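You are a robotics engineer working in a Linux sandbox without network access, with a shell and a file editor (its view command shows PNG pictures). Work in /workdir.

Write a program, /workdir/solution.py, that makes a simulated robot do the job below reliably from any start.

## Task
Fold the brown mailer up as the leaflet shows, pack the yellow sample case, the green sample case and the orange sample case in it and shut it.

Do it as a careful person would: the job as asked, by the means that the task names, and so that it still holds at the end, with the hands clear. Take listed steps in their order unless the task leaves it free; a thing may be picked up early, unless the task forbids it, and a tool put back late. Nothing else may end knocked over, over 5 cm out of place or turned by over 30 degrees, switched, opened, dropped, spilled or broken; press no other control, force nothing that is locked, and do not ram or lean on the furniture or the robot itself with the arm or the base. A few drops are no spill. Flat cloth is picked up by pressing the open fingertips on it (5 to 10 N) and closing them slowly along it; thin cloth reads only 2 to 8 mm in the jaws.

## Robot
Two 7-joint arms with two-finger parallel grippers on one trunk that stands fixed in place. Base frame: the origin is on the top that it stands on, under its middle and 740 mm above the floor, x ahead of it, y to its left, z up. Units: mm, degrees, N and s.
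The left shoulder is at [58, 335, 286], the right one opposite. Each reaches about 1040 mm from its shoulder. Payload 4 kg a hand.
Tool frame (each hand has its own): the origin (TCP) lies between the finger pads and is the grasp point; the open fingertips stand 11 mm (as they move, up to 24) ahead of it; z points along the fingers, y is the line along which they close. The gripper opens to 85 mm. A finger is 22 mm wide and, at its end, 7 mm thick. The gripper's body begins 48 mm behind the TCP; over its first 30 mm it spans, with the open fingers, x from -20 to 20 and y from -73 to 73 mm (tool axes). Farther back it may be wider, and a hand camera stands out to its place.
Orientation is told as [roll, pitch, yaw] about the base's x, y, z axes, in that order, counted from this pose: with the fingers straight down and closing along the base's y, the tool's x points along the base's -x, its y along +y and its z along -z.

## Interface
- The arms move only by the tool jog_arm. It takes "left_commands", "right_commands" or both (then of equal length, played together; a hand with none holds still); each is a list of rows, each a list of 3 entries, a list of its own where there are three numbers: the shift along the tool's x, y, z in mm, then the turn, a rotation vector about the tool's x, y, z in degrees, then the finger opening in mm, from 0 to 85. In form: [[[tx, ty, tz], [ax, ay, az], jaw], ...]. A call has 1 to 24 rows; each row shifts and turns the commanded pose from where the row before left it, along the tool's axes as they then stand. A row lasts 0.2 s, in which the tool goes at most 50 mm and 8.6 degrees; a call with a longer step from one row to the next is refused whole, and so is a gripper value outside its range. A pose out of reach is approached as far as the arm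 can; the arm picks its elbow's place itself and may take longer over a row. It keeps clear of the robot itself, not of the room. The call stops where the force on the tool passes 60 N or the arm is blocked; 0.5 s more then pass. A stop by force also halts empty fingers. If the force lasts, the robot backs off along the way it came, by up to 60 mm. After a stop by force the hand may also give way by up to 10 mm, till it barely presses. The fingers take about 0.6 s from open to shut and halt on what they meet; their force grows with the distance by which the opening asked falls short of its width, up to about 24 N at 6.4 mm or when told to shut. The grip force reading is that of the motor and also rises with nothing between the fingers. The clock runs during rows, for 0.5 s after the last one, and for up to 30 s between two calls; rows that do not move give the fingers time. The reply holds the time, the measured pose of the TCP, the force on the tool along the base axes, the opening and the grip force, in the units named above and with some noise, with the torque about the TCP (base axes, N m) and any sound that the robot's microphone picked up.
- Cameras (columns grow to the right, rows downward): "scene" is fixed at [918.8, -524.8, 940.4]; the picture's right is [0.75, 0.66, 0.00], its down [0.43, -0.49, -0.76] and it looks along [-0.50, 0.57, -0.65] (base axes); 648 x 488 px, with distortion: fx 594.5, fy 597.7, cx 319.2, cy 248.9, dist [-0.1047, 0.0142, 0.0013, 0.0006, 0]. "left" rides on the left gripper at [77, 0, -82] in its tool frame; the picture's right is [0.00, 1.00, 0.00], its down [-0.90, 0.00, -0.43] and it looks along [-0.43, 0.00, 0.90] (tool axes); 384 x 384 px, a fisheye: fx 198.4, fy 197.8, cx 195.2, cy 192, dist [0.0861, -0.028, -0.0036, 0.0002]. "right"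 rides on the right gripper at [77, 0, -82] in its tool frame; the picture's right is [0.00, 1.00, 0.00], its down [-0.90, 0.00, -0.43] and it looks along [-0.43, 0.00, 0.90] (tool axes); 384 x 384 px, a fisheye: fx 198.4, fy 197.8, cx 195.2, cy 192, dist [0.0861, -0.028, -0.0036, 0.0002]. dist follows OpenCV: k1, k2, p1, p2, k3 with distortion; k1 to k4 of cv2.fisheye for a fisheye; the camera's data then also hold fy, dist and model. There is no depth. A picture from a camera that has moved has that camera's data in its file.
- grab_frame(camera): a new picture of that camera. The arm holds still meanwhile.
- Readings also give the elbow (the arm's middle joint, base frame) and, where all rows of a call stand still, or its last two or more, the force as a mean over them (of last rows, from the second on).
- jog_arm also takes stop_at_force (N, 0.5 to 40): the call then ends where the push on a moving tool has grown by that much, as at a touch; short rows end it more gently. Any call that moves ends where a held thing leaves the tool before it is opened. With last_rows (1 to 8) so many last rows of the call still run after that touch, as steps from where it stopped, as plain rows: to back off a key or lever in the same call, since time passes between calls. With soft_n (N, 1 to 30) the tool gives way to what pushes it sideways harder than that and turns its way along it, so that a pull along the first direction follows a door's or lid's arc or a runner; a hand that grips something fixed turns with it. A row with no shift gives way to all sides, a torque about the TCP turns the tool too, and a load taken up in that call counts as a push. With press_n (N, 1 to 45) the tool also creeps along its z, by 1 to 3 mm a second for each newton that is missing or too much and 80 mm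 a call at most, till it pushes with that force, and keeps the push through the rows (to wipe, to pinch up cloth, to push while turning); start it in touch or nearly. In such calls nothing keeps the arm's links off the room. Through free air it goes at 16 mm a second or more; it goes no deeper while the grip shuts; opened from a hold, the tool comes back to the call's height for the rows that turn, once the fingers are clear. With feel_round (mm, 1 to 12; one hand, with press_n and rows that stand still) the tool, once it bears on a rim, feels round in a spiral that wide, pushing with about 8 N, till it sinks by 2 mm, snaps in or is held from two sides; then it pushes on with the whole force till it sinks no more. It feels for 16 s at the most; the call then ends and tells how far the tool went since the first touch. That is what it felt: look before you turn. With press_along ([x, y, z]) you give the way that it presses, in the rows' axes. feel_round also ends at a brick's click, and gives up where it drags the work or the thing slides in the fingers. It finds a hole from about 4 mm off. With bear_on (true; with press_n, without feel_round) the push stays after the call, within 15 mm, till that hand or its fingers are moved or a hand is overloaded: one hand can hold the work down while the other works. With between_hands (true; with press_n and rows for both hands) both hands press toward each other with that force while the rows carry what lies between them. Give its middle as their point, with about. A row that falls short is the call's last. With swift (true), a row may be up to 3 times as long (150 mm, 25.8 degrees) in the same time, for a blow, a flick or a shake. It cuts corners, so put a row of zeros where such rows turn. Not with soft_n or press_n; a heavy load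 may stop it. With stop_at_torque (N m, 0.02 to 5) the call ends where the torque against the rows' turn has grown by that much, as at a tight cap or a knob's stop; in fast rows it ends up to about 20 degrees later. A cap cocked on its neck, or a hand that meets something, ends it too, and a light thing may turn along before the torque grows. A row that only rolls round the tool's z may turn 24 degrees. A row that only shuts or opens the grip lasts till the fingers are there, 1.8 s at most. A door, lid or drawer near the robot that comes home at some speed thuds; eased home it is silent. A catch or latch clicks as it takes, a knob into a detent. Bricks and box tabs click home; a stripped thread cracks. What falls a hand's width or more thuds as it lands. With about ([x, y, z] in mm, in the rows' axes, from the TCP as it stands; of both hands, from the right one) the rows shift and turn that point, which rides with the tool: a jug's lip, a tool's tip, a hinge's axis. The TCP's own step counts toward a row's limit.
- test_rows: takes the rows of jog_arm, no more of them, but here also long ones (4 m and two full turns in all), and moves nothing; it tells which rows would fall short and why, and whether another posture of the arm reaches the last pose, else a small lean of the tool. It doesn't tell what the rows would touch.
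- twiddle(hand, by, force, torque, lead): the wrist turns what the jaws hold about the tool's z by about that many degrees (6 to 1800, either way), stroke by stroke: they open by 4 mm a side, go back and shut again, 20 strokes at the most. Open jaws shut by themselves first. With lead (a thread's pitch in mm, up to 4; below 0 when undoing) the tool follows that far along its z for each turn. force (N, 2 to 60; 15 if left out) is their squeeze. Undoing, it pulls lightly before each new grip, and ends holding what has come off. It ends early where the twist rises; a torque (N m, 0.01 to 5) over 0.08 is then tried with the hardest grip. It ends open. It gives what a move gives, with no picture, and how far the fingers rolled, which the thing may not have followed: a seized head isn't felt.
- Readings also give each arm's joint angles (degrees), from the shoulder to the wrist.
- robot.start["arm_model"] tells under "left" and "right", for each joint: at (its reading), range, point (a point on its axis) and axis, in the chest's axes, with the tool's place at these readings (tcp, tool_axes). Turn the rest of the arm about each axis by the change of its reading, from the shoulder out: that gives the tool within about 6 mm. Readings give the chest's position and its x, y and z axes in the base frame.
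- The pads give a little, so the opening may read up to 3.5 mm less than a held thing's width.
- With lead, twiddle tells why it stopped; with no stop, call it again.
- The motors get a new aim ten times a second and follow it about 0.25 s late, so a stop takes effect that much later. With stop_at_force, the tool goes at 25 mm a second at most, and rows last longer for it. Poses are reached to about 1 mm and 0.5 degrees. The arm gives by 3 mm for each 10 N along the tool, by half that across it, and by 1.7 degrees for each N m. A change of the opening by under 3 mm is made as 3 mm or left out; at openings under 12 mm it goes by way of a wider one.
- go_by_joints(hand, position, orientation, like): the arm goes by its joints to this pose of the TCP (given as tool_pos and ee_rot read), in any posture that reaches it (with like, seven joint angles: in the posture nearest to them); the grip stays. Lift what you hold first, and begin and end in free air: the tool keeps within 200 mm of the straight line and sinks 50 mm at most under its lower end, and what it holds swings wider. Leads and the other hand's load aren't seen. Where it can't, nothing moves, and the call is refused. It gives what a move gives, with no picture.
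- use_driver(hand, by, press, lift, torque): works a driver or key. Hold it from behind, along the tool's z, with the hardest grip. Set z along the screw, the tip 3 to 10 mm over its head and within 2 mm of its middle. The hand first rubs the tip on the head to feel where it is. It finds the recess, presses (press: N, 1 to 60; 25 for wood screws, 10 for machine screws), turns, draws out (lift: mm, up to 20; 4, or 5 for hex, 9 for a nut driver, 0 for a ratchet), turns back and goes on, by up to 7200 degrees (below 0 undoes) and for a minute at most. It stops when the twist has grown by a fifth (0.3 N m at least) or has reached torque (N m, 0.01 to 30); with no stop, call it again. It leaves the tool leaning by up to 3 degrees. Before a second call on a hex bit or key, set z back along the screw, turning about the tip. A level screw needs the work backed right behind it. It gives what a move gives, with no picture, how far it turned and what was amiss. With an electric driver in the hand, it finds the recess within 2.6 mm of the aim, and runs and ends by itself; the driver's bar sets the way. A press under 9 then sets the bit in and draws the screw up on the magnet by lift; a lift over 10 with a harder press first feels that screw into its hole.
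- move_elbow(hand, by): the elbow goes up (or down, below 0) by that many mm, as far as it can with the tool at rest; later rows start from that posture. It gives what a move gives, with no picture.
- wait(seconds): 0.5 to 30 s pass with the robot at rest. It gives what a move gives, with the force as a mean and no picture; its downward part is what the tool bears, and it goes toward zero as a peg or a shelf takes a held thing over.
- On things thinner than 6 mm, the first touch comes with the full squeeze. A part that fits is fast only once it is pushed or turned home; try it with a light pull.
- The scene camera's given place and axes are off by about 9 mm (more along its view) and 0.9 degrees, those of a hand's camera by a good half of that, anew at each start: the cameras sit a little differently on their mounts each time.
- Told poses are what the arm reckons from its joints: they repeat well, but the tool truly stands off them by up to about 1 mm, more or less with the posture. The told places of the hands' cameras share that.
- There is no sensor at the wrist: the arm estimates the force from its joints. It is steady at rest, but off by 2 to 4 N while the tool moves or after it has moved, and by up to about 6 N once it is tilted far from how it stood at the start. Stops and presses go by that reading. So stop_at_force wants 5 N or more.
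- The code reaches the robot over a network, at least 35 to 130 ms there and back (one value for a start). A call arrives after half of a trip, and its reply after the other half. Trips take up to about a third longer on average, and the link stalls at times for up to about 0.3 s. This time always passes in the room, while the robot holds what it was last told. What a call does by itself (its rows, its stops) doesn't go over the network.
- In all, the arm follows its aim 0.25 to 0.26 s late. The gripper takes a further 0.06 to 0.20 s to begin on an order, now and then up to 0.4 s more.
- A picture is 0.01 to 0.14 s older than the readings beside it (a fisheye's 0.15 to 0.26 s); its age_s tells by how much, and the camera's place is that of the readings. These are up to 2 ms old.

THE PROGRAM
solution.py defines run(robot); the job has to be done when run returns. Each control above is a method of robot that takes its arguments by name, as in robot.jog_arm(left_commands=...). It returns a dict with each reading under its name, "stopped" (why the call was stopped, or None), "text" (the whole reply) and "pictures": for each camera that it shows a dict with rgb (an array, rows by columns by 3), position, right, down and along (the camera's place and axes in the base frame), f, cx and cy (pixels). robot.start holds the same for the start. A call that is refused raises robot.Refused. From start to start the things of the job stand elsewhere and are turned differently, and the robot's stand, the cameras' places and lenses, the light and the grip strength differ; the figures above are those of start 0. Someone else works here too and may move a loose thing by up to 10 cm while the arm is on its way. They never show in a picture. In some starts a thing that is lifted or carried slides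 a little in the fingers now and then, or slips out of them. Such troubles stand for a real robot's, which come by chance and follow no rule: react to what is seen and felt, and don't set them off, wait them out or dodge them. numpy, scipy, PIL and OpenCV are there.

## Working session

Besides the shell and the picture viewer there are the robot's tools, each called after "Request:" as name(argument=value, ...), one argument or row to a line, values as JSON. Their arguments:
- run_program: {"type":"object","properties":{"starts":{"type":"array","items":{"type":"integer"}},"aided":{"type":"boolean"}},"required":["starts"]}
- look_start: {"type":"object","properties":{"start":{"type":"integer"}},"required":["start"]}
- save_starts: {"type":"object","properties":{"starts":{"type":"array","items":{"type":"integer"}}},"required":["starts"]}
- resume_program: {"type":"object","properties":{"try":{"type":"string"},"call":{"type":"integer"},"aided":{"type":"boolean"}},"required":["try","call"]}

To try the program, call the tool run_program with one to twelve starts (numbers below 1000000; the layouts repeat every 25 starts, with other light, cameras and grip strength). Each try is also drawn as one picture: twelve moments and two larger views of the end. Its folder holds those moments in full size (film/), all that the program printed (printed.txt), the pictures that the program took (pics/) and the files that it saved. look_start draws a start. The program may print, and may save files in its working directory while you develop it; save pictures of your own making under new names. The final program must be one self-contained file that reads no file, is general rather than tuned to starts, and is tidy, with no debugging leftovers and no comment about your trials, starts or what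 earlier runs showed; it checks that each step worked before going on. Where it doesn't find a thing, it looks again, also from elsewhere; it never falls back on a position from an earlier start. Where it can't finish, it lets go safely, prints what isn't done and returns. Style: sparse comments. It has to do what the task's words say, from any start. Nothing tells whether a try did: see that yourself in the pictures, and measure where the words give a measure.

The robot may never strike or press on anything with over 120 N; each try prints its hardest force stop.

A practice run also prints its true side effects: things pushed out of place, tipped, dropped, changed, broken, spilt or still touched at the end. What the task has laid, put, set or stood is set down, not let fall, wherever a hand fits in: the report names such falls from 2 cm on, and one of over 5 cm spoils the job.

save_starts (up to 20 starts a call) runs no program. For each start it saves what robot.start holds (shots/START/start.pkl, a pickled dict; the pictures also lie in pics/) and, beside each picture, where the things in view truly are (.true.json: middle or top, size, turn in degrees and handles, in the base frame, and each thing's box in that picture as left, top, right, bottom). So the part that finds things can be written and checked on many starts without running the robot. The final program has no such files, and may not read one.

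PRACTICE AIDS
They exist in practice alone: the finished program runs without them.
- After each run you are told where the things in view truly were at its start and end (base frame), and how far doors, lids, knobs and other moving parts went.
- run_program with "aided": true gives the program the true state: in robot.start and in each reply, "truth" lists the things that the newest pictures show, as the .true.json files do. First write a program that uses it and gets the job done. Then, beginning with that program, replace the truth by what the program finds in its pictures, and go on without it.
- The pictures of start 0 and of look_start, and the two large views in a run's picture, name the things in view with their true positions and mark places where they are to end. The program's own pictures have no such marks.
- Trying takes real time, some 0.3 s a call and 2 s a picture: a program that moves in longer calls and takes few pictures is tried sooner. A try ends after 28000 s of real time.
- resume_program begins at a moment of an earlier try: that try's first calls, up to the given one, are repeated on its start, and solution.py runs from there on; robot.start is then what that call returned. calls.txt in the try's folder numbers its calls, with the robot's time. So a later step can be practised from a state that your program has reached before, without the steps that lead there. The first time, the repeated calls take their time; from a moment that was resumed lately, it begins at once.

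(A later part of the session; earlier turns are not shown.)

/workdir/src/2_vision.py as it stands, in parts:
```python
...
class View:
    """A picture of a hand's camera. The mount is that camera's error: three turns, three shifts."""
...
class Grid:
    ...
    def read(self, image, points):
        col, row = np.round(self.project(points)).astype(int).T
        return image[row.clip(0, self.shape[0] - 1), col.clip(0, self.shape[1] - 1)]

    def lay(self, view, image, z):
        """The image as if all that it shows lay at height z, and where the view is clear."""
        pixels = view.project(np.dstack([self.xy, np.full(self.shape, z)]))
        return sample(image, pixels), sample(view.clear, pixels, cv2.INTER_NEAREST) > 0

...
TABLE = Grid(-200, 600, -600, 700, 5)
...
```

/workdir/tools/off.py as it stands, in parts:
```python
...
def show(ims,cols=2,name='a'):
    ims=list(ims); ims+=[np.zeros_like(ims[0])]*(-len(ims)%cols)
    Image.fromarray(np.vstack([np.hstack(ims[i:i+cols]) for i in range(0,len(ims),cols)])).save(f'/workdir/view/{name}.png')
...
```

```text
truly, at the end (base frame, mm): brown mailer middle [326.0, 89.0, 2.0], turned 92.0 degrees; yellow sample case middle [319.0, 148.0, 12.0], turned -174.0 degrees; brown mailer inside top [322.0, 89.0, 3.0], turned 92.0 degrees; green sample case middle [322.0, 32.0, 12.0], turned -180.0 degrees; orange sample case middle [81.0, 688.0, -731.0], turned -11.0 degrees; brown mailer left lid wing middle [276.0, -23.0, 117.0], turned to 0.3 degrees (shut 90.0, open 0.0); brown mailer right lid wing middle [269.0, 197.0, 117.0], turned to 0.1 degrees (shut 90.0, open 0.0); brown mailer tuck flap middle [273.0, 87.0, 197.0], turned to 0.5 degrees (shut 90.0, open 0.0); brown mailer left wall top middle [329.0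, -6.0, 65.0], turned to 82.1 degrees (shut 90.0, open 0.0); brown mailer right wall top middle [322.0, 184.0, 65.0], turned to 85.8 degrees (shut 90.0, open 0.0); brown mailer lid middle [272.0, 87.0, 117.0], turned to 0.8 degrees (shut 90.0, open 0.0); brown mailer left outer wall middle [329.0, -9.0, 33.0], turned to 89.6 degrees (shut 90.0, open 0.0); brown mailer right outer wall middle [322.0, 188.0, 33.0], turned to 89.6 degrees (shut 90.0, open 0.0); brown mailer left inner wall middle [329.0, -2.0, 35.0], turned to 97.2 degrees (shut 90.0, open 0.0); brown mailer right inner wall middle [323.0, 180.0, 34.0], turned to 93.5 degrees (shut 90.0, open 0.0); brown mailer left front ear middle [359.0, -5.0, 32.0], turned to 89.5 degrees (shut 90.0, open 0.0)
truly, parts that move: brown mailer front wall turns from 90 (shut) to 0 (open) degrees: 0 at the start, -0.5 to 142.2 on the way, 90 at the end; brown mailer right front ear turns from 90 (shut) to 0 (open) degrees: -0 at the start, -15.5 to 155.8 on the way, 89.5 at the end; brown mailer left front ear turns from 90 (shut) to 0 (open) degrees: -0 at the start, -15.5 to 160.6 on the way, 89.5 at the end; brown mailer left inner wall turns from 90 (shut) to 0 (open) degrees: 0 at the start, 0 to 108.3 on the way, 97.2 at the end; brown mailer left wall top turns from 90 (shut) to 0 (open) degrees: 0 at the start, -0.4 to 99 on the way, 82.1 at the end; brown mailer right outer wall turns from 90 (shut) to 0 (open) degrees: -0 at the start, -4.5 to 89.9 on the way, 89.6 at the end; brown mailer left outer wall turns from 90 (shut) to 0 (open) degrees: -0 at the start, -0 to 90.4 on the way, 89.6 at the end; brown mailer right wall top turns from 90 (shut) to 0 (open) degrees: 0 at the start, 0 to 98.1 on the way,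 85.8 at the end
  ! pack the orange case call 270: Failed('there is no room to take the orange case')
  ! pack the orange case call 279: Failed('there is no room to take the orange case')
  ! pack the orange case call 290: Failed('there is no room to take the orange case')
GAVE UP 13 pack the orange case there is no room to take the orange case

start 68: the program ran to its end; ended at 705 s after 337 calls; force stops 1, the hardest at 60 N; side effects: case orange on the floor; case orange was dropped, not set down; picture: runs/049_start68/film.png
truly, at the start (base frame, mm): brown mailer middle [260.0, 45.0, 2.0], turned 92.0 degrees; yellow sample case middle [319.0, -342.0, 9.0], turned -31.0 degrees; brown mailer inside top [256.0, 45.0, 3.0], turned 92.0 degrees; green sample case middle [45.0, -206.0, 9.0], turned 39.0 degrees; orange sample case middle [326.0, 329.0, 9.0], turned -90.0 degrees; brown mailer right front ear middle [340.0, 167.0, 2.0], turned to -0.0 degrees (shut 90.0, open 0.0); brown mailer front wall middle [345.0, 48.0, 2.0], turned to 0.0 degrees (shut 90.0, open 0.0); brown mailer right outer wall middle [255.0, 175.0, 2.0], turned to -0.0 degrees (shut 90.0, open 0.0); brown mailer right wall top middle [254.0, 209.0, 2.0], turned to 0.0 degrees (shut 90.0, open 0.0); brown mailer right inner wall middle [253.0, 244.0, 2.0], turned to 0.0 degrees (shut 90.0, open 0.0); brown mailer left front ear middle [349.0, -71.0, 2.0], turned to -0.0 degrees (shut 90.0, open 0.0); brown mailer right back ear middle [172.0, 160.0, 2.0], turned to 0.0 degrees (shut 90.0, open 0.0); brown mailer back wall middle [175.0, 41.0, 2.0], turned to -0.0 degrees (shut 90.0, open 0.0); brown mailer left outer wall middle [265.0, -85.0, 2.0],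 turned to -0.0 degrees (shut 90.0, open 0.0); brown mailer left inner wall middle [268.0, -154.0, 2.0], turned to 0.0 degrees (shut 90.0, open 0.0); red cord reel middle [260.0, -425.0, 15.0], turned 90.0 degrees
truly, at the end (base frame, mm): brown mailer middle [325.0, 84.0, 2.0], turned 92.0 degrees; yellow sample case middle [316.0, 142.0, 12.0], turned 7.0 degrees; brown mailer inside top [321.0, 84.0, 3.0], turned 92.0 degrees; green sample case middle [321.0, 26.0, 12.0], turned -2.0 degrees; orange sample case middle [-15.0, 666.0, -731.0], turned -17.0 degrees; brown mailer right lid wing middle [269.0, 193.0, 117.0], turned to 0.1 degrees (shut 90.0, open 0.0); brown mailer left lid wing middle [277.0, -27.0, 117.0], turned to 0.4 degrees (shut 90.0, open 0.0); brown mailer tuck flap middle [274.0, 83.0, 197.0], turned to -0.0 degrees (shut 90.0, open 0.0); brown mailer left wall top middle [328.0, -11.0, 65.0], turned to 82.2 degrees (shut 90.0, open 0.0); brown mailer right wall top middle [322.0, 180.0, 65.0], turned to 85.3 degrees (shut 90.0, open 0.0); brown mailer lid middle [273.0, 83.0, 117.0], turned to 0.8 degrees (shut 90.0, open 0.0); brown mailer right outer wall middle [322.0, 183.0, 33.0], turned to 89.6 degrees (shut 90.0, open 0.0); brown mailer left outer wall middle [328.0, -14.0, 33.0], turned to 89.6 degrees (shut 90.0, open 0.0); brown mailer left inner wall middle [328.0, -7.0, 34.0], turned to 97.1 degrees (shut 90.0, open 0.0); brown mailer right inner wall middle [322.0, 176.0, 34.0], turned to 94.1 degrees (shut 90.0, open 0.0); brown mailer left front ear middle [358.0, -10.0, 32.0], turned to 89.5 degrees (shut 90.0, open 0.0)
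truly, parts that move: brown mailer right front ear turns from 90 (shut) to 0 (open) degrees: -0 at the start, -16.3 to 155.6 on the way, 89.5 at the end; brown mailer front wall turns from 90 (shut) to 0 (open) degrees: 0 at the start, 0 to 142.4 on the way, 90.2 at the end; brown mailer right outer wall turns from 90 (shut) to 0 (open) degrees: -0 at the start, -0 to 90 on the way, 89.6 at the end; brown mailer right wall top turns from 90 (shut) to 0 (open) degrees: 0 at the start, 0 to 97.9 on the way, 85.3 at the end; brown mailer right inner wall turns from 90 (shut) to 0 (open) degrees: 0 at the start, 0 to 108.9 on the way, 94.1 at the end; brown mailer left front ear turns from 90 (shut) to 0 (open) degrees: -0 at the start, -16.3 to 158.9 on the way, 89.5 at the end; brown mailer right back ear turns from 90 (shut) to 0 (open) degrees: 0 at the start, -68.8 to 164.9 on the way, 89.5 at the end; brown mailer back wall turns from 90 (shut) to 0 (open) degrees: -0 at the start, -0 to 159.8 on the way, 90.3 at the end
  ! slide the blank to the table's edge call 56: Failed('stopped in row 4 (right hand): the force on the tool passed its limit at 60 N (the readings are from after the stop); the commanded pose is now
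  ! pack the orange case call 313: Failed('there is no room to take the orange case')
  ! pack the orange case call 322: Failed('there is no room to take the orange case')
  ! pack the orange case call 333: Failed('there is no room to take the orange case')
GAVE UP 13 pack the orange case there is no room to take the orange case

start 60: the program ran to its end; ended at 861 s after 391 calls; force stops 0; side effects: none; picture: runs/049_start60/film.png
truly, at the start (base frame, mm): brown mailer middle [212.0, 176.0, 2.0], turned 102.0 degrees; yellow sample case middle [220.0, -147.0, 9.0], turned 41.0 degrees; brown mailer inside top [208.0, 176.0, 3.0], turned 102.0 degrees; green sample case middle [67.0, -172.0, 9.0], turned -61.0 degrees; orange sample case middle [240.0, 465.0, 9.0], turned 148.0 degrees; brown mailer left front ear middle [318.0, 77.0, 2.0], turned to -0.0 degrees (shut 90.0, open 0.0); brown mailer left inner wall middle [251.0, -19.0, 2.0], turned to 0.0 degrees (shut 90.0, open 0.0); brown mailer left wall top middle [245.0, 15.0, 2.0], turned to 0.0 degrees (shut 90.0, open 0.0); brown mailer left outer wall middle [238.0, 49.0, 2.0], turned to -0.0 degrees (shut 90.0, open 0.0); brown mailer front wall middle [295.0, 193.0, 2.0], turned to 0.0 degrees (shut 90.0, open 0.0); brown mailer left back ear middle [153.0, 43.0, 2.0], turned to 0.0 degrees (shut 90.0, open 0.0); brown mailer back wall middle [128.0, 159.0, 2.0], turned to -0.0 degrees (shut 90.0, open 0.0); brown mailer right front ear middle [270.0, 310.0, 2.0], turned to -0.0 degrees (shut 90.0, open 0.0); brown mailer left lid wing middle [67.0, 34.0, 2.0], turned to 0.0 degrees (shut 90.0, open 0.0); brown mailer right outer wall middle [185.0, 304.0, 2.0],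 turned to -0.0 degrees (shut 90.0, open 0.0); brown mailer lid middle [46.0, 142.0, 2.0], turned to -0.0 degrees (shut 90.0, open 0.0)
truly, at the end (base frame, mm): brown mailer middle [337.0, 97.0, 2.0], turned 92.0 degrees; yellow sample case middle [322.0, 142.0, 12.0], turned -1.0 degrees; brown mailer inside top [333.0, 97.0, 3.0], turned 92.0 degrees; green sample case middle [344.0, 32.0, 12.0], turned -177.0 degrees; orange sample case middle [329.0, 81.0, 12.0], turned -170.0 degrees; brown mailer left lid wing middle [242.0, 7.0, 102.0], turned to 91.9 degrees (shut 90.0, open 0.0); brown mailer right lid wing middle [235.0, 175.0, 101.0], turned to 103.3 degrees (shut 90.0, open 0.0); brown mailer right wall top middle [334.0, 193.0, 65.0], turned to 86.2 degrees (shut 90.0, open 0.0); brown mailer left wall top middle [341.0, 2.0, 65.0], turned to 84.0 degrees (shut 90.0, open 0.0); brown mailer right outer wall middle [333.0, 196.0, 33.0], turned to 89.6 degrees (shut 90.0, open 0.0); brown mailer left outer wall middle [341.0, -1.0, 33.0], turned to 89.6 degrees (shut 90.0, open 0.0); brown mailer right inner wall middle [334.0, 189.0, 34.0], turned to 93.1 degrees (shut 90.0, open 0.0); brown mailer left inner wall middle [341.0, 6.0, 34.0], turned to 95.3 degrees (shut 90.0, open 0.0); brown mailer right front ear middle [364.0, 194.0, 32.0], turned to 89.5 degrees (shut 90.0, open 0.0); brown mailer left front ear middle [371.0, 4.0, 32.0], turned to 89.5 degrees (shut 90.0, open 0.0); brown mailer lid middle [232.0, 93.0, 80.0], turned to -72.7 degrees (shut 90.0, open 0.0)
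truly, parts that move: brown mailer left front ear turns from 90 (shut) to 0 (open) degrees: -0 at the start, -12.9 to 158.2 on the way, 89.5 at the end; brown mailer left inner wall turns from 90 (shut) to 0 (open) degrees: 0 at the start, 0 to 108.9 on the way, 95.3 at the end; brown mailer left wall top turns from 90 (shut) to 0 (open) degrees: 0 at the start, -0.4 to 98.6 on the way, 84 at the end; brown mailer left outer wall turns from 90 (shut) to 0 (open) degrees: -0 at the start, -4 to 90.4 on the way, 89.6 at the end; brown mailer front wall turns from 90 (shut) to 0 (open) degrees: 0 at the start, -0.2 to 141.2 on the way, 89.9 at the end; brown mailer left back ear turns from 90 (shut) to 0 (open) degrees: 0 at the start, -69.1 to 157 on the way, 89.5 at the end; brown mailer back wall turns from 90 (shut) to 0 (open) degrees: -0 at the start, -0.4 to 159.8 on the way, 89.3 at the end; brown mailer right front ear turns from 90 (shut) to 0 (open) degrees: -0 at the start, -12.9 to 156.7 on the way, 89.5 at the end
  ! bend the flap call 337: Failed('stopped in row 24 (left hand): the arm was blocked (hand on something outside); the commanded pose is now the measured one')
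  ! bend the flap call 362 False {'B': 89, 'F': 90, 'be+': 92, 'be-': 92, 'L': -74, 'T': 2, 'fe+': 92, 'fe-': 92, 'o-': 86, 't-': 82, 'i-': 97, 'o+': 86, 't+': 82, 'i+': 97, 'w-': 91, 'w+': 91} 336 98 2 t0 be+=90 be-=90 fe+=90 i+=93 i-=95 o+=90 o-=90 t+=86 t-=84 w+=103 w-=92
  ! bend the flap call 387 False {'B': 89, 'F': 90, 'be+': 92, 'be-': 92, 'L': -72, 'T': 1, 'fe+': 92, 'fe-': 92, 'o-': 86, 't-': 82, 'i-': 97, 'o+': 86, 't+': 82, 'i+': 97, 'w-': 91, 'w+': 91} 337 97 2 t0 be+=90 be-=90 fe+=90 i+=93 i-=95 o+=90 o-=90 t+=86 t-=84 w+=103 w-=92
GAVE UP 17 bend the flap it did not come out right

start 69: the program ran to its end; ended at 795 s after 367 calls; force stops 0; side effects: none; picture: runs/049_start69/film.png
truly, at the start (base frame, mm): brown mailer middle [190.0, 36.0, 2.0], turned 89.0 degrees; yellow sample case middle [181.0, -294.0, 9.0], turned 15.0 degrees; brown mailer inside top [186.0, 36.0, 3.0], turned 89.0 degrees; green sample case middle [68.0, -193.0, 9.0], turned -164.0 degrees; orange sample case middle [191.0, 365.0, 9.0], turned 26.0 degrees; brown mailer left front ear middle [272.0, -85.0, 2.0], turned to -0.0 degrees (shut 90.0, open 0.0); brown mailer right front ear middle [277.0, 153.0, 2.0], turned to -0.0 degrees (shut 90.0, open 0.0); brown mailer left inner wall middle [187.0, -163.0, 2.0], turned to 0.0 degrees (shut 90.0, open 0.0); brown mailer left wall top middle [187.0, -129.0, 2.0], turned to 0.0 degrees (shut 90.0, open 0.0); brown mailer front wall middle [276.0, 34.0, 2.0], turned to 0.0 degrees (shut 90.0, open 0.0); brown mailer left outer wall middle [188.0, -94.0, 2.0], turned to -0.0 degrees (shut 90.0, open 0.0); brown mailer right wall top middle [193.0, 201.0, 2.0], turned to 0.0 degrees (shut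 90.0, open 0.0); brown mailer right outer wall middle [193.0, 166.0, 2.0], turned to -0.0 degrees (shut 90.0, open 0.0); brown mailer right inner wall middle [194.0, 235.0, 2.0], turned to 0.0 degrees (shut 90.0, open 0.0); red cord reel middle [260.0, -425.0, 15.0], turned 90.0 degrees; brown mailer left back ear middle [104.0, -81.0, 2.0], turned to 0.0 degrees (shut 90.0, open 0.0)
truly, at the end (base frame, mm): brown mailer middle [343.0, 88.0, 2.0], turned 92.0 degrees; yellow sample case middle [338.0, 140.0, 12.0], turned 6.0 degrees; brown mailer inside top [339.0, 87.0, 3.0], turned 92.0 degrees; green sample case middle [339.0, 35.0, 12.0], turned 178.0 degrees; orange sample case middle [333.0, 87.0, 12.0], turned 1.0 degrees; brown mailer right lid wing middle [342.0, 173.0, 84.0], turned to 93.5 degrees (shut 90.0, open 0.0); brown mailer left lid wing middle [347.0, 1.0, 84.0], turned to 90.8 degrees (shut 90.0, open 0.0); brown mailer right wall top middle [340.0, 183.0, 65.0], turned to 84.3 degrees (shut 90.0, open 0.0); brown mailer left wall top middle [346.0, -8.0, 65.0], turned to 81.5 degrees (shut 90.0, open 0.0); brown mailer tuck flap middle [394.0, 89.0, 131.0], turned to 54.4 degrees (shut 90.0, open 0.0); brown mailer lid middle [328.0, 87.0, 101.0], turned to 45.4 degrees (shut 90.0, open 0.0); brown mailer right outer wall middle [340.0, 186.0, 33.0], turned to 89.6 degrees (shut 90.0, open 0.0); brown mailer left outer wall middle [346.0, -11.0, 33.0], turned to 89.6 degrees (shut 90.0, open 0.0); brown mailer front wall middle [397.0, 89.0, 33.0], turned to 90.1 degrees (shut 90.0, open 0.0); red cord reel middle [260.0, -425.0, 15.0], turned 90.0 degrees; rod knob middle [150.0, -430.0, 11.0], turned -90.0 degrees
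truly, parts that move: brown mailer left front ear turns from 90 (shut) to 0 (open) degrees: -0 at the start, -14.9 to 159.3 on the way, 89.5 at the end; brown mailer right front ear turns from 90 (shut) to 0 (open) degrees: -0 at the start, -14.9 to 154.5 on the way, 89.5 at the end; brown mailer left inner wall turns from 90 (shut) to 0 (open) degrees: 0 at the start, -0.1 to 109.8 on the way, 97.8 at the end; brown mailer left wall top turns from 90 (shut) to 0 (open) degrees: 0 at the start, -0.4 to 98.6 on the way, 81.5 at the end; brown mailer front wall turns from 90 (shut) to 0 (open) degrees: 0 at the start, 0 to 142.1 on the way, 90.1 at the end; brown mailer left outer wall turns from 90 (shut) to 0 (open) degrees: -0 at the start, -0 to 90.4 on the way, 89.6 at the end; brown mailer right wall top turns from 90 (shut) to 0 (open) degrees: 0 at the start, 0 to 98.5 on the way, 84.3 at the end; brown mailer right outer wall turns from 90 (shut) to 0 (open) degrees: -0 at the start, -4.4 to 90.1 on the way, 89.6 at the end
  ! tuck the flap in call 341 False {'B': 89, 'F': 90, 'be+': 92, 'be-': 92, 'L': 48, 'T': 53, 'fe+': 92, 'fe-': 92, 'o-': 84, 't-': 82, 'i-': 97, 'o+': 85, 't+': 82, 'i+': 97, 'w-': 101, 'w+': 97} 343 88 2 t0 L=45 be-=90 fe-=90 i+=95 i-=98 o+=90 o-=90 t+=84 t-=82 w+=94 w-=91
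  ! tuck the flap in call 352: Failed('the lid is stuck half shut')
  ! tuck the flap in call 363: Failed('the lid is stuck half shut')
GAVE UP 18 tuck the flap in the lid is stuck half shut

start 62: the program ran to its end; ended at 846 s after 388 calls; force stops 0; side effects: none; picture: runs/049_start62/film.png
truly, at the start (base frame, mm): brown mailer middle [235.0, 12.0, 2.0], turned 65.0 degrees; yellow sample case middle [246.0, -252.0, 9.0], turned 54.0 degrees; brown mailer inside top [232.0, 14.0, 3.0], turned 65.0 degrees; green sample case middle [23.0, -168.0, 9.0], turned -62.0 degrees; orange sample case middle [179.0, 393.0, 9.0], turned 128.0 degrees; brown mailer right inner wall middle [320.0, 192.0, 2.0], turned to 0.0 degrees (shut 90.0, open 0.0); brown mailer right front ear middle [362.0, 84.0, 2.0], turned to -0.0 degrees (shut 90.0, open 0.0); brown mailer right wall top middle [305.0, 161.0, 2.0], turned to 0.0 degrees (shut 90.0, open 0.0); brown mailer right outer wall middle [290.0, 130.0, 2.0], turned to -0.0 degrees (shut 90.0, open 0.0); brown mailer right back ear middle [210.0, 155.0, 2.0], turned to 0.0 degrees (shut 90.0, open 0.0); brown mailer front wall middle [312.0, -24.0, 2.0], turned to 0.0 degrees (shut 90.0, open 0.0); red cord reel middle [260.0, -375.0, 15.0], turned 90.0 degrees; brown mailer left front ear middle [261.0, -131.0, 2.0], turned to -0.0 degrees (shut 90.0, open 0.0); brown mailer right lid wing middle [129.0, 184.0, 2.0], turned to 0.0 degrees (shut 90.0, open 0.0); brown mailer back wall middle [158.0, 48.0, 2.0], turned to -0.0 degrees (shut 90.0, open 0.0)
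truly, at the end (base frame, mm): brown mailer middle [339.0, 91.0, 2.0], turned 88.0 degrees; yellow sample case middle [332.0, 134.0, 12.0], turned 1.0 degrees; green sample case middle [331.0, 36.0, 12.0], turned -179.0 degrees; orange sample case middle [328.0, 85.0, 12.0], turned 1.0 degrees; brown mailer right lid wing middle [344.0, 175.0, 84.0], turned to 95.6 degrees (shut 90.0, open 0.0); brown mailer left lid wing middle [338.0, 4.0, 84.0], turned to 90.6 degrees (shut 90.0, open 0.0); brown mailer right wall top middle [343.0, 186.0, 65.0], turned to 90.7 degrees (shut 90.0, open 0.0); brown mailer left wall top middle [336.0, -5.0, 65.0], turned to 84.0 degrees (shut 90.0, open 0.0); brown mailer tuck flap middle [391.0, 89.0, 131.0], turned to 53.1 degrees (shut 90.0, open 0.0); brown mailer lid middle [325.0, 91.0, 100.0], turned to 45.7 degrees (shut 90.0, open 0.0); brown mailer right outer wall middle [343.0, 189.0, 33.0], turned to 89.6 degrees (shut 90.0, open 0.0); brown mailer left outer wall middle [336.0, -8.0, 33.0], turned to 89.6 degrees (shut 90.0, open 0.0); brown mailer front wall middle [393.0, 89.0, 33.0], turned to 90.4 degrees (shut 90.0, open 0.0); red cord reel middle [260.0, -375.0, 15.0], turned 90.0 degrees; rod knob middle [150.0, -380.0, 11.0], turned -90.0 degrees
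truly, parts that move: brown mailer right inner wall turns from 90 (shut) to 0 (open) degrees: 0 at the start, 0 to 109.2 on the way, 88.6 at the end; brown mailer right front ear turns from 90 (shut) to 0 (open) degrees: -0 at the start, -16.5 to 153.2 on the way, 89.5 at the end; brown mailer right wall top turns from 90 (shut) to 0 (open) degrees: 0 at the start, 0 to 98.8 on the way, 90.7 at the end; brown mailer right outer wall turns from 90 (shut) to 0 (open) degrees: -0 at the start, -0 to 90.4 on the way, 89.6 at the end; brown mailer right back ear turns from 90 (shut) to 0 (open) degrees: 0 at the start, -69.3 to 171.8 on the way, 89.5 at the end; brown mailer front wall turns from 90 (shut) to 0 (open) degrees: 0 at the start, 0 to 142.5 on the way, 90.4 at the end; brown mailer left front ear turns from 90 (shut) to 0 (open) degrees: -0 at the start, -16.5 to 161.4 on the way, 89.5 at the end; brown mailer right lid wing turns from 90 (shut) to 0 (open) degrees: 0 at the start, 0 to 164.3 on the way, 95.6 at the end
  ! tuck the flap in call 362 False {'B': 89, 'F': 90, 'be+': 92, 'be-': 92, 'L': 49, 'T': 52, 'fe+': 92, 'fe-': 92, 'o-': 85, 't-': 82, 'i-': 97, 'o+': 87, 't+': 82, 'i+': 97, 'w-': 98, 'w+': 105} 339 91 -2 t0 L=46 be+=90 be-=90 i+=89 i-=95 o+=90 o-=90 t+=91 t-=84 w+=96 w-=91
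  ! tuck the flap in call 373: Failed('the lid is stuck half shut')
  ! tuck the flap in call 384: Failed('the lid is stuck half shut')
GAVE UP 18 tuck the flap in the lid is stuck half shut

start 53: the program ran to its end; ended at 779 s after 344 calls; force stops 0; side effects: none; picture: runs/049_start53/film.png
truly, at the start (base frame, mm): brown mailer middle [274.0, -7.0, 2.0], turned 74.0 degrees; yellow sample case middle [246.0, -316.0, 9.0], turned -110.0 degrees; brown mailer inside top [270.0, -6.0, 3.0], turned 74.0 degrees; green sample case middle [94.0, -225.0, 9.0], turned -66.0 degrees; orange sample case middle [174.0, 334.0, 9.0], turned 27.0 degrees; brown mailer right front ear middle [387.0, 85.0, 2.0], turned to -0.0 degrees (shut 90.0, open 0.0); brown mailer front wall middle [356.0, -30.0, 2.0], turned to 0.0 degrees (shut 90.0, open 0.0); brown mailer right wall top middle [319.0, 152.0, 2.0], turned to 0.0 degrees (shut 90.0, open 0.0); brown mailer right outer wall middle [309.0, 118.0, 2.0], turned to -0.0 degrees (shut 90.0, open 0.0); brown mailer right inner wall middle [328.0, 185.0, 2.0], turned to 0.0 degrees (shut 90.0, open 0.0); red cord reel middle [260.0, -425.0, 15.0], turned 90.0 degrees; brown mailer left front ear middle [322.0, -144.0, 2.0], turned to -0.0 degrees (shut 90.0, open 0.0); brown mailer left inner wall middle [220.0, -198.0, 2.0], turned to 0.0 degrees (shut 90.0, open 0.0); brown mailer left wall top middle [229.0, -165.0, 2.0], turned to 0.0 degrees (shut 90.0, open 0.0); brown mailer left outer wall middle [238.0, -132.0, 2.0], turned to -0.0 degrees (shut 90.0, open 0.0); brown mailer right back ear middle [225.0, 130.0, 2.0], turned to 0.0 degrees (shut 90.0, open 0.0)
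truly, at the end (base frame, mm): brown mailer left wall top middle [336.0, -10.0, 65.0], turned to 82.9 degrees (shut 90.0, open 0.0); brown mailer right wall top middle [341.0, 181.0, 65.0], turned to 86.7 degrees (shut 90.0, open 0.0); brown mailer left lid wing middle [335.0, -1.0, 40.0], turned to 90.4 degrees (shut 90.0, open 0.0); brown mailer left outer wall middle [336.0, -13.0, 33.0], turned to 89.6 degrees (shut 90.0, open 0.0); brown mailer right lid wing middle [340.0, 171.0, 40.0], turned to 93.7 degrees (shut 90.0, open 0.0); brown mailer right outer wall middle [341.0, 184.0, 33.0], turned to 89.6 degrees (shut 90.0, open 0.0); brown mailer left inner wall middle [336.0, -6.0, 34.0], turned to 96.4 degrees (shut 90.0, open 0.0); brown mailer right inner wall middle [341.0, 177.0, 34.0], turned to 92.6 degrees (shut 90.0, open 0.0); brown mailer lid middle [338.0, 86.0, 63.0], turned to 90.2 degrees (shut 90.0, open 0.0); brown mailer back wall middle [285.0, 87.0, 33.0], turned to 91.2 degrees (shut 90.0, open 0.0); brown mailer tuck flap middle [390.0, 84.0, 34.0], turned to 89.4 degrees (shut 90.0, open 0.0); brown mailer front wall middle [393.0, 84.0, 33.0], turned to 89.2 degrees (shut 90.0, open 0.0); red cord reel middle [260.0, -425.0, 15.0], turned 90.0 degrees; rod knob middle [150.0, -430.0, 11.0], turned -90.0 degrees
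truly, parts that move: brown mailer right front ear turns from 90 (shut) to 0 (open) degrees: -0 at the start, -14.9 to 155.7 on the way, 89.5 at the end; brown mailer front wall turns from 90 (shut) to 0 (open) degrees: 0 at the start, 0 to 142.1 on the way, 89.2 at the end; brown mailer right wall top turns from 90 (shut) to 0 (open) degrees: 0 at the start, 0 to 98.4 on the way, 86.7 at the end; brown mailer right outer wall turns from 90 (shut) to 0 (open) degrees: -0 at the start, -0 to 90.1 on the way, 89.6 at the end; brown mailer right inner wall turns from 90 (shut) to 0 (open) degrees: 0 at the start, 0 to 109.2 on the way, 92.6 at the end; brown mailer left front ear turns from 90 (shut) to 0 (open) degrees: -0 at the start, -14.9 to 159 on the way, 89.5 at the end; brown mailer left inner wall turns from 90 (shut) to 0 (open) degrees: 0 at the start, 0 to 108.7 on the way, 96.4 at the end; brown mailer left wall top turns from 90 (shut) to 0 (open) degrees: 0 at the start, -0.5 to 98.3 on the way, 82.9 at the end
DONE

start 56: the program ran to its end; ended at 741 s after 335 calls; force stops 0; side effects: none; picture: runs/049_start56/film.png
truly, at the start (base frame, mm): brown mailer middle [202.0, 83.0, 2.0], turned 76.0 degrees; yellow sample case middle [303.0, -204.0, 9.0], turned -20.0 degrees; brown mailer inside top [198.0, 84.0, 3.0], turned 76.0 degrees; green sample case middle [92.0, -230.0, 9.0], turned 34.0 degrees; orange sample case middle [193.0, 459.0, 9.0], turned 65.0 degrees; brown mailer right front ear middle [313.0, 177.0, 2.0], turned to -0.0 degrees (shut 90.0, open 0.0); brown mailer right inner wall middle [251.0, 276.0, 2.0], turned to 0.0 degrees (shut 90.0, open 0.0); brown mailer left front ear middle [255.0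, -53.0, 2.0], turned to -0.0 degrees (shut 90.0, open 0.0); brown mailer right wall top middle [243.0, 242.0, 2.0], turned to 0.0 degrees (shut 90.0, open 0.0); brown mailer front wall middle [285.0, 62.0, 2.0], turned to 0.0 degrees (shut 90.0, open 0.0); brown mailer right outer wall middle [234.0, 209.0, 2.0], turned to -0.0 degrees (shut 90.0, open 0.0); brown mailer left outer wall middle [170.0, -43.0, 2.0], turned to -0.0 degrees (shut 90.0, open 0.0); brown mailer left wall top middle [162.0, -77.0, 2.0], turned to 0.0 degrees (shut 90.0, open 0.0); red cord reel middle [260.0, -325.0, 15.0], turned 90.0 degrees
truly, at the end (base frame, mm): brown mailer left wall top middle [344.0, -4.0, 65.0], turned to 82.6 degrees (shut 90.0, open 0.0); brown mailer right wall top middle [338.0, 186.0, 65.0], turned to 86.4 degrees (shut 90.0, open 0.0); brown mailer left outer wall middle [344.0, -7.0, 33.0], turned to 89.6 degrees (shut 90.0, open 0.0); brown mailer left lid wing middle [343.0, 5.0, 40.0], turned to 91.9 degrees (shut 90.0, open 0.0); brown mailer right outer wall middle [338.0, 190.0, 33.0], turned to 89.6 degrees (shut 90.0, open 0.0); brown mailer right lid wing middle [337.0, 177.0, 39.0], turned to 92.7 degrees (shut 90.0, open 0.0); brown mailer left inner wall middle [344.0, 0.0, 34.0], turned to 96.7 degrees (shut 90.0, open 0.0); brown mailer right inner wall middle [338.0, 183.0, 34.0], turned to 92.9 degrees (shut 90.0, open 0.0); brown mailer lid middle [341.0, 91.0, 63.0], turned to 90.8 degrees (shut 90.0, open 0.0); brown mailer back wall middle [288.0, 90.0, 33.0], turned to 91.2 degrees (shut 90.0, open 0.0); red cord reel middle [260.0, -325.0, 15.0], turned 90.0 degrees; brown mailer front wall middle [395.0, 93.0, 33.0], turned to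 89.2 degrees (shut 90.0, open 0.0); rod knob middle [150.0, -330.0, 11.0], turned -90.0 degrees; blue cord reel middle [230.0, -425.0, 15.0], turned 90.0 degrees; yellow cord reel middle [110.0, -420.0, 15.0], turned 90.0 degrees
truly, parts that move: brown mailer right front ear turns from 90 (shut) to 0 (open) degrees: -0 at the start, -12.7 to 157.3 on the way, 89.5 at the end; brown mailer right inner wall turns from 90 (shut) to 0 (open) degrees: 0 at the start, 0 to 109.5 on the way, 92.9 at the end; brown mailer left front ear turns from 90 (shut) to 0 (open) degrees: -0 at the start, -12.7 to 155.4 on the way, 89.5 at the end; brown mailer right wall top turns from 90 (shut) to 0 (open) degrees: 0 at the start, 0 to 98.3 on the way, 86.4 at the end; brown mailer front wall turns from 90 (shut) to 0 (open) degrees: 0 at the start, 0 to 141.1 on the way, 89.2 at the end; brown mailer right outer wall turns from 90 (shut) to 0 (open) degrees: -0 at the start, -0 to 90 on the way, 89.6 at the end; brown mailer left outer wall turns from 90 (shut) to 0 (open) degrees: -0 at the start, -0 to 90.4 on the way, 89.6 at the end; brown mailer left wall top turns from 90 (shut) to 0 (open) degrees: 0 at the start, -0.4 to 98.8 on the way, 82.6 at the end
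DONE
```

```bash
cd /workdir; for s in 65 63 68; do echo "=== $s"; sed -n '/== 13 pack/,$p' runs/049_start$s/log.txt | grep -v "stops so far" | cut -d'|' -f1 | cut -c1-150 | head -24; done
```

```text
=== 65
== 13 pack the orange case from call 279
280 604s r(380 -150 304) F(-2 0 1) g0  
281 605s l(279 296 302) F(2 -1 -2) g0  
282 611s l(52 632 294) F(1 -1 -1) g0  
test 'every row is in reach'
284 614s l(53 632 124) F(2 1 -0) g62  
  orange v47 None true 47 671 125 -731 180
286 616s l(53 632 124) F(2 1 -0) g62  
287 617s l(53 632 299) F(-0 -1 -0) g62  
288 619s l(52 633 304) F(0 -1 -0) g0  
289 623s l(348 309 304) F(1 -0 -0) g0  
290 625s l(320 255 284) F(1 2 -1) g0 r(320 -85 284) F(-1 -2 -0) g0  
293 629s l(190 285 284) F(-0 -0 1) g0 r(190 -115 284) F(1 -1 -2) g0  
  orange v48 None true 47 671 125 -731 180
296 633s l(320 316 284) F(1 -1 0) g0 r(320 -145 284) F(0 -1 -1) g0  
299 637s l(190 345 284) F(1 1 -1) g0 r(190 -175 284) F(1 -1 1) g0  
  orange v52 None true 47 671 125 -731 180
302 642s l(320 375 284) F(-1 -0 -0) g0 r(320 -205 284) F(-2 -1 -2) g0  
305 645s l(190 405 284) F(-0 -1 -1) g0 r(190 -234 283) F(-2 -2 3) g0  
  orange v56 err -11.0 -231.0 -35.0 true 47 671 125 -731 180
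Traceback (most recent call last):
  File "solution.py", line 1421, in f
    try: r=step()
           ~~~~^^
=== 63
== 13 pack the orange case from call 242
243 537s r(380 -150 304) F(-2 1 0) g0  
244 538s l(269 297 302) F(1 -1 -1) g0  
245 543s l(58 629 294) F(0 1 -0) g0  
test 'every row is in reach'
247 545s l(58 628 124) F(0 0 0) g62  
  orange v42 None true 81 688 -11 -731 0
249 547s l(58 628 124) F(0 0 0) g62  
250 549s l(58 629 298) F(0 -0 -1) g62  
251 550s l(59 628 304) F(0 -1 -1) g0  
252 555s l(348 310 304) F(-0 -1 -0) g0  
253 557s l(320 256 284) F(1 0 0) g0 r(320 -85 284) F(0 -1 1) g0  
256 560s l(190 285 284) F(0 0 -1) g0 r(190 -115 284) F(2 -1 0) g0  
  orange v43 None true 81 688 -11 -731 0
259 565s l(320 315 284) F(-1 -0 -0) g0 r(320 -145 283) F(1 0 0) g0  
262 568s l(190 345 283) F(0 -0 -0) g0 r(190 -175 284) F(1 -1 1) g0  
  orange v47 None true 81 688 -11 -731 0
265 573s l(320 375 284) F(1 -2 -0) g0 r(320 -205 284) F(0 1 2) g0  
268 576s l(190 405 284) F(1 -1 -1) g0 r(190 -234 284) F(1 1 0) g0  
  orange v51 err -45.0 -248.0 -79.0 true 81 688 -11 -731 0
Traceback (most recent call last):
  File "solution.py", line 1421, in f
    try: r=step()
           ~~~~^^
=== 68
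== 13 pack the orange case from call 285
286 619s r(380 -150 304) F(-0 1 0) g0  
287 620s l(267 292 303) F(0 0 2) g0  
288 626s l(43 629 294) F(-0 -3 3) g0  
test 'every row is in reach'
290 628s l(43 628 124) F(0 -2 2) g62  
  orange v48 None true -15 666 -17 -731 0
292 630s l(43 628 124) F(0 -2 2) g62  
293 632s l(43 628 298) F(1 -2 1) g62  
294 633s l(44 628 304) F(1 -2 -0) g0  
295 640s l(347 310 304) F(-0 -1 2) g0  
296 642s l(320 255 284) F(0 -1 1) g0 r(320 -85 284) F(-0 -2 1) g0  
299 645s l(190 285 284) F(0 -0 1) g0 r(190 -115 284) F(1 -1 1) g0  
  orange v49 None true -15 666 -17 -731 0
302 650s l(320 315 284) F(-2 -1 1) g0 r(320 -145 284) F(-1 0 1) g0  
305 654s l(190 345 284) F(-1 -1 2) g0 r(190 -175 284) F(0 -1 1) g0  
  orange v53 None true -15 666 -17 -731 0
308 658s l(320 375 284) F(-1 -1 1) g0 r(320 -205 284) F(1 0 1) g0  
311 662s l(190 405 284) F(1 -2 2) g0 r(190 -234 284) F(1 0 0) g0  
  orange v57 err 51.0 -226.0 -73.0 true -15 666 -17 -731 0
Traceback (most recent call last):
  File "solution.py", line 1421, in f
    try: r=step()
           ~~~~^^
```

```bash
cd /workdir; cat > tools/masks.py <<'E'
exec(open('/workdir/tools/off.py').read())
def load(run,n):
    d=pickle.load(open(f'/workdir/runs/{run:03d}_start{n}/dev.pkl','rb'))
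    st=pickle.loads(d['states'][1]); vs=[View(v['picture'],st['mounts'][v['hand']],v['own'],v['other']) for v in d['views'][:4]]
    return d,st,vs
def rgbmap(vs):
    tot=0;w=1e-9
    for v in vs:
        im,cl=TABLE.lay(v,v.rgb,0); near=cl/(np.sum((TABLE.xy-v.picture['position'][:2])**2,-1)/9e4+1)**2
        tot=tot+im*near[...,None]; w=w+near
    return (tot/w[...,None]).astype(np.uint8)
def up(im,z=1.5): return cv2.resize(np.ascontiguousarray(im.transpose(1,0,2)[::-1,::-1]),None,fx=z,fy=z,interpolation=cv2.INTER_NEAREST)
if __name__=='__main__':
    ims=[]
    for a in sys.argv[1:]:
        d,st,vs=load(*map(int,a.split('/'))); m=rgbmap(vs); k=m.copy(); k[st['clutter']]=(255,0,0); k[st['bare']]=k[st['bare']]//2+np.array([0,100,0],np.uint8)
        ims+=[up(m),up(k)]
    show(ims,2)
E
python3 tools/masks.py 49/65 49/63 49/68 49/73
```

```text
(no output)
```

View /workdir/view/a.png

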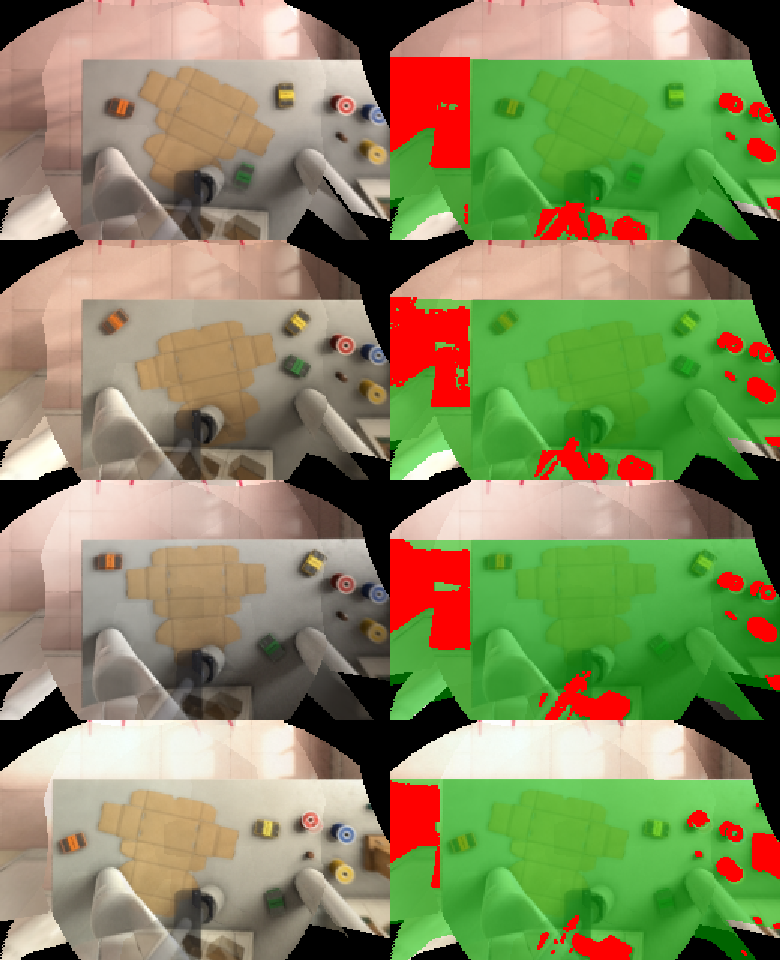

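```bash
cd /workdir; sed -n '/== 11 pack/,$p' runs/049_start73/log.txt | grep -v -E "stops so far|^  File|^    " | cut -d'|' -f1 | cut -c1-200 | head -16; echo; sed -n '/== 16 fold/,$p' runs/049_start60/log.txt | grep -v -E "^  File|^    " | sed -E 's/ (be|fe|i|o|t)[+-]=[-0-9]+//g' | cut -c1-150 | head -36
```

```text
== 11 pack the yellow case from call 159
160 412s r(387 46 60) F(1 -2 -1) g36  
161 413s r(409 45 150) F(2 -0 -3) g36  
162 418s l(285 302 251) F(1 2 2) g0 r(284 -117 252) F(-0 -0 -2) g0  
  fit v29 q=0.89 err 2.1 -0.7 -0.8 t0 L=2/1 T=-3/-0
165 421s l(380 340 301) F(2 2 2) g0  
166 422s r(283 -117 302) F(1 -2 -3) g0  
167 426s r(237 -189 294) F(2 -1 -2) g0  
test 'every row is in reach'
169 428s r(238 -190 124) F(1 -0 -1) g62  
  yellow v31 err 1.0 0.8 0.7 true 236 -192 -99 9 0
171 430s r(237 -188 48) F(1 1 -1) g62  
172 432s r(237 -188 24) F(1 0 -1) g62  
173 433s r(237 -187 29) F(1 1 -1) g36  
174 435s r(237 -188 25) F(1 0 -1) g58  
175 437s r(237 -189 299) F(2 0 -2) g58  

== 16 fold the left wing from call 321
322 691s l(387 103 60) F(2 1 -0) g36  | 334 90 2 t0 B=89 F=90
323 692s l(409 104 150) F(2 0 -1) g36  | 334 90 2 t0 F=90 w-=93
324 697s l(278 297 254) F(2 0 0) g0 r(293 -120 253) F(1 0 2) g0  | 334 90 2 t0 w-=93
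  fit v57 q=0.77 err 1.1 -0.4 0.0 t0 L=-0/-1 T=171/0
327 703s r(389 82 61) F(1 1 1) g44  | 334 90 2 t0 B=89 F=90
328 705s r(390 80 62) F(-1 -0 0) g3  | 335 90 2 t0 B=89 F=90
329 706s r(389 80 62) F(1 1 0) g3  | 335 90 2 t0 B=89 F=90
330 710s l(247 231 120) F(3 2 -0) g0  | 334 91 2 t0 B=89 F=90
331 716s l(325 182 126) F(2 4 -0) g0  | 334 90 3 t0 F=90 w+=115
332 721s l(308 147 128) F(2 2 -1) g0  | 334 90 3 t0 F=90 L=-3 w+=159
333 723s l(308 147 128) F(2 2 -1) g0  | 334 90 2 t0 F=90 L=-3 w+=159
334 728s l(337 256 132) F(2 1 0) g0  | 334 91 2 t0 B=89 F=90 w+=93
335 732s l(278 296 254) F(3 0 1) g0  | 334 91 2 t0 B=89 F=90
  fit v59 q=0.72 err 1.1 -0.9 -0.4 t0 L=-0/-1 T=171/0 w+=91/93
16 fold the left wing: None 732s cpu 3 | 334 91 2 t0 B=89 F=90
== 17 bend the flap from call 336
  call 337 stopped in row 24 (left hand): the arm was blocked (hand on something outside); the commanded pose is now the  the left wrist leant on some
337 740s l(286 174 138) F(1 5 -2) g44  | 334 90 2 t0 F=90 L=-2 w+=125
Traceback (most recent call last):
<run_path>.Failed: stopped in row 24 (left hand): the arm was blocked (hand on something outside); the commanded pose is now the measured one

  call 338 None stops so far: 1
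338 741s l(287 172 138) F(0 4 -1) g58  | 334 90 2 t0 B=90 F=90 w+=121
  call 339 None stops so far: 1
339 745s l(287 192 300) F(2 -1 0) g58  | 334 90 2 t0 B=90 F=90
  call 340 None stops so far: 1
340 747s r(389 80 62) F(0 3 0) g17  | 335 90 2 t0 B=90 F=90
  call 341 None stops so far: 1
341 749s r(390 71 306) F(1 1 0) g17  | 335 90 2 t0 F=90 w+=93 w-=93
  call 342 None stops so far: 1
342 750s l(286 192 304) F(1 -0 2) g0  | 335 90 2 t0 F=90 w+=93 w-=93
343 756s l(348 310 304) F(1 0 0) g0  | 335 90 2 t0 B=90 F=90 w+=93 w-=93
  call 344 None stops so far: 1
344 758s r(390 71 305) F(1 1 0) g0  | 335 90 2 t0 B=90 F=90 w+=93 w-=93
345 763s r(348 -129 305) F(1 1 2) g0  | 335 90 2 t0 w+=93 w-=93
```

```bash
cd /workdir; for s in 69 62 56 70 67; do echo == $s; sed -n '/== 18 tuck/,$p' runs/049_start$s/log.txt | grep -v -E "^  File|^    " | sed -E 's/ (be|fe|i|o|t)[+-]=[-0-9]+//g' | grep -E "fit|l\(" | grep -v " r(" | cut -c1-120 | head -6; done; sed -n '/== 2 slide/,$p' runs/049_start68/log.txt | cut -c1-130 | head -9
```

```text
== 69
  fit v58 q=0.96 err 0.7 -0.3 0.7 t0 L=0/-0 T=49/50 w+=97/94 w-=101/91
331 724s l(273 84 257) F(-0 3 -1) g39  | 330 87 3 t0 B=90 T=50 w+=94 w-=91
332 730s l(351 87 137) F(1 1 5) g39  | 328 86 3 t0 B=91 F=90 L=45 T=112 w+=94 w-=91
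333 732s l(364 88 108) F(1 2 6) g40  | 328 87 3 t0 B=91 F=90 L=59 T=115 w+=94 w-=91
334 736s l(384 89 89) F(-4 2 7) g61  | 335 87 3 t0 B=91 F=90 L=85 T=54 w+=94 w-=91
335 739s l(350 288 250) F(-1 2 1) g60  | 343 88 2 t0 B=91 L=45 w+=94 w-=91
== 62
  fit v61 q=0.93 err -0.5 -3.2 0.3 t0 L=2/0 T=49/50 w+=105/96 w-=98/91
352 774s l(269 89 256) F(-2 -1 -0) g40  | 325 91 -2 t0 B=90 T=50 w+=96 w-=91
353 780s l(346 87 136) F(3 1 4) g40  | 323 91 -2 t0 B=91 F=90 L=46 T=110 w+=96 w-=91
354 782s l(360 87 108) F(1 1 3) g40  | 322 91 -2 t0 B=91 F=90 L=60 T=114 w+=96 w-=91
355 786s l(380 86 89) F(-2 -1 6) g61  | 331 91 -2 t0 B=91 F=90 L=85 T=53 w+=96 w-=91
356 790s l(360 288 250) F(-2 -2 0) g60  | 339 91 -2 t0 B=91 L=46 w+=96 w-=91
== 56
  fit v56 q=0.99 err 0.5 0.1 -0.6 t0 L=2/1 T=48/49 w+=98/93 w-=97/92
319 698s l(278 88 256) F(-0 -0 0) g40  | 333 90 2 t0 B=90 T=49 w+=93 w-=92
320 703s l(356 91 135) F(4 0 4) g40  | 331 90 2 t0 B=91 F=90 L=46 T=109 w+=93 w-=92
321 705s l(369 90 107) F(3 1 3) g40  | 331 91 2 t0 B=91 F=90 L=61 T=113 w+=93 w-=92
322 709s l(389 91 86) F(-2 -1 2) g60  | 341 91 2 t0 B=91 F=89 L=87 T=92 w+=93 w-=92
323 712s l(358 291 250) F(-0 0 0) g60  | 341 91 2 t0 B=91 L=87 w+=93 w-=92
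== 70
  fit v56 q=0.98 err -0.3 -0.9 0.3 t0 L=2/1 T=48/49 w+=100/94 w-=97/92
322 708s l(276 89 256) F(2 1 -1) g39  | 332 92 1 t0 B=90 T=49 w+=94 w-=92
323 714s l(355 92 135) F(6 1 3) g40  | 330 92 1 t0 B=91 F=90 L=46 T=109 w+=94 w-=92
324 716s l(368 92 108) F(4 -1 3) g41  | 329 92 1 t0 B=91 F=90 L=60 T=112 w+=94 w-=92
325 720s l(387 92 87) F(0 -1 3) g60  | 340 92 1 t0 B=91 F=89 L=87 T=93 w+=94 w-=92
326 723s l(357 293 250) F(1 -0 -0) g60  | 340 92 1 t0 B=91 L=87 w+=94 w-=92
== 67
  fit v60 q=0.95 err 0.8 -0.3 -0.2 t0 L=2/1 T=48/49 w+=104/96 w-=97/92
326 726s l(282 92 256) F(1 0 -0) g39  | 338 92 -1 t0 B=90 T=49 w+=96 w-=92
327 732s l(361 91 136) F(3 0 5) g40  | 336 93 -1 t0 B=91 F=90 L=45 T=108 w+=96 w-=92
328 733s l(373 91 109) F(3 -1 4) g40  | 336 93 -1 t0 B=91 F=90 L=59 T=114 w+=96 w-=92
329 738s l(394 90 87) F(1 2 3) g61  | 345 93 -1 t0 B=91 F=89 L=86 T=93 w+=96 w-=92
330 741s l(371 291 251) F(2 1 -0) g60  | 345 93 -1 t0 B=91 L=86 w+=96 w-=92
== 2 slide the blank to the table's edge from call 49
50 108s l(230 164 174) F(0 -1 1) g0 r(240 -76 174) F(1 -0 1) g0  | 260 45 2 t0 
  fit v12 q=0.91 err 0.8 -0.1 0.4 t0 
53 110s l(261 146 34) F(2 -3 1) g50 r(268 -55 34) F(2 0 -0) g51  | 260 45 2 t0 
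54 112s l(260 145 25) F(-0 -3 15) g51 r(270 -52 25) F(0 -1 14) g52  | 260 45 2 t0 
  call 55 stopped in row 6 (right hand): the held thing left the tool; the commanded pose is now the measured one 
55 114s l(283 160 25) F(0 -3 2) g50 r(289 -38 26) F(2 -0 4) g50  | 280 54 1 t0 
  call 56 stopped in row 4 (right hand): the force on the tool passed its limit at 60 N (the readings are from after the stops so 
56 115s l(286 162 25) F(1 -1 3) g50 r(291 -38 26) F(0 -1 4) g50  | 283 55 1 t0 
```

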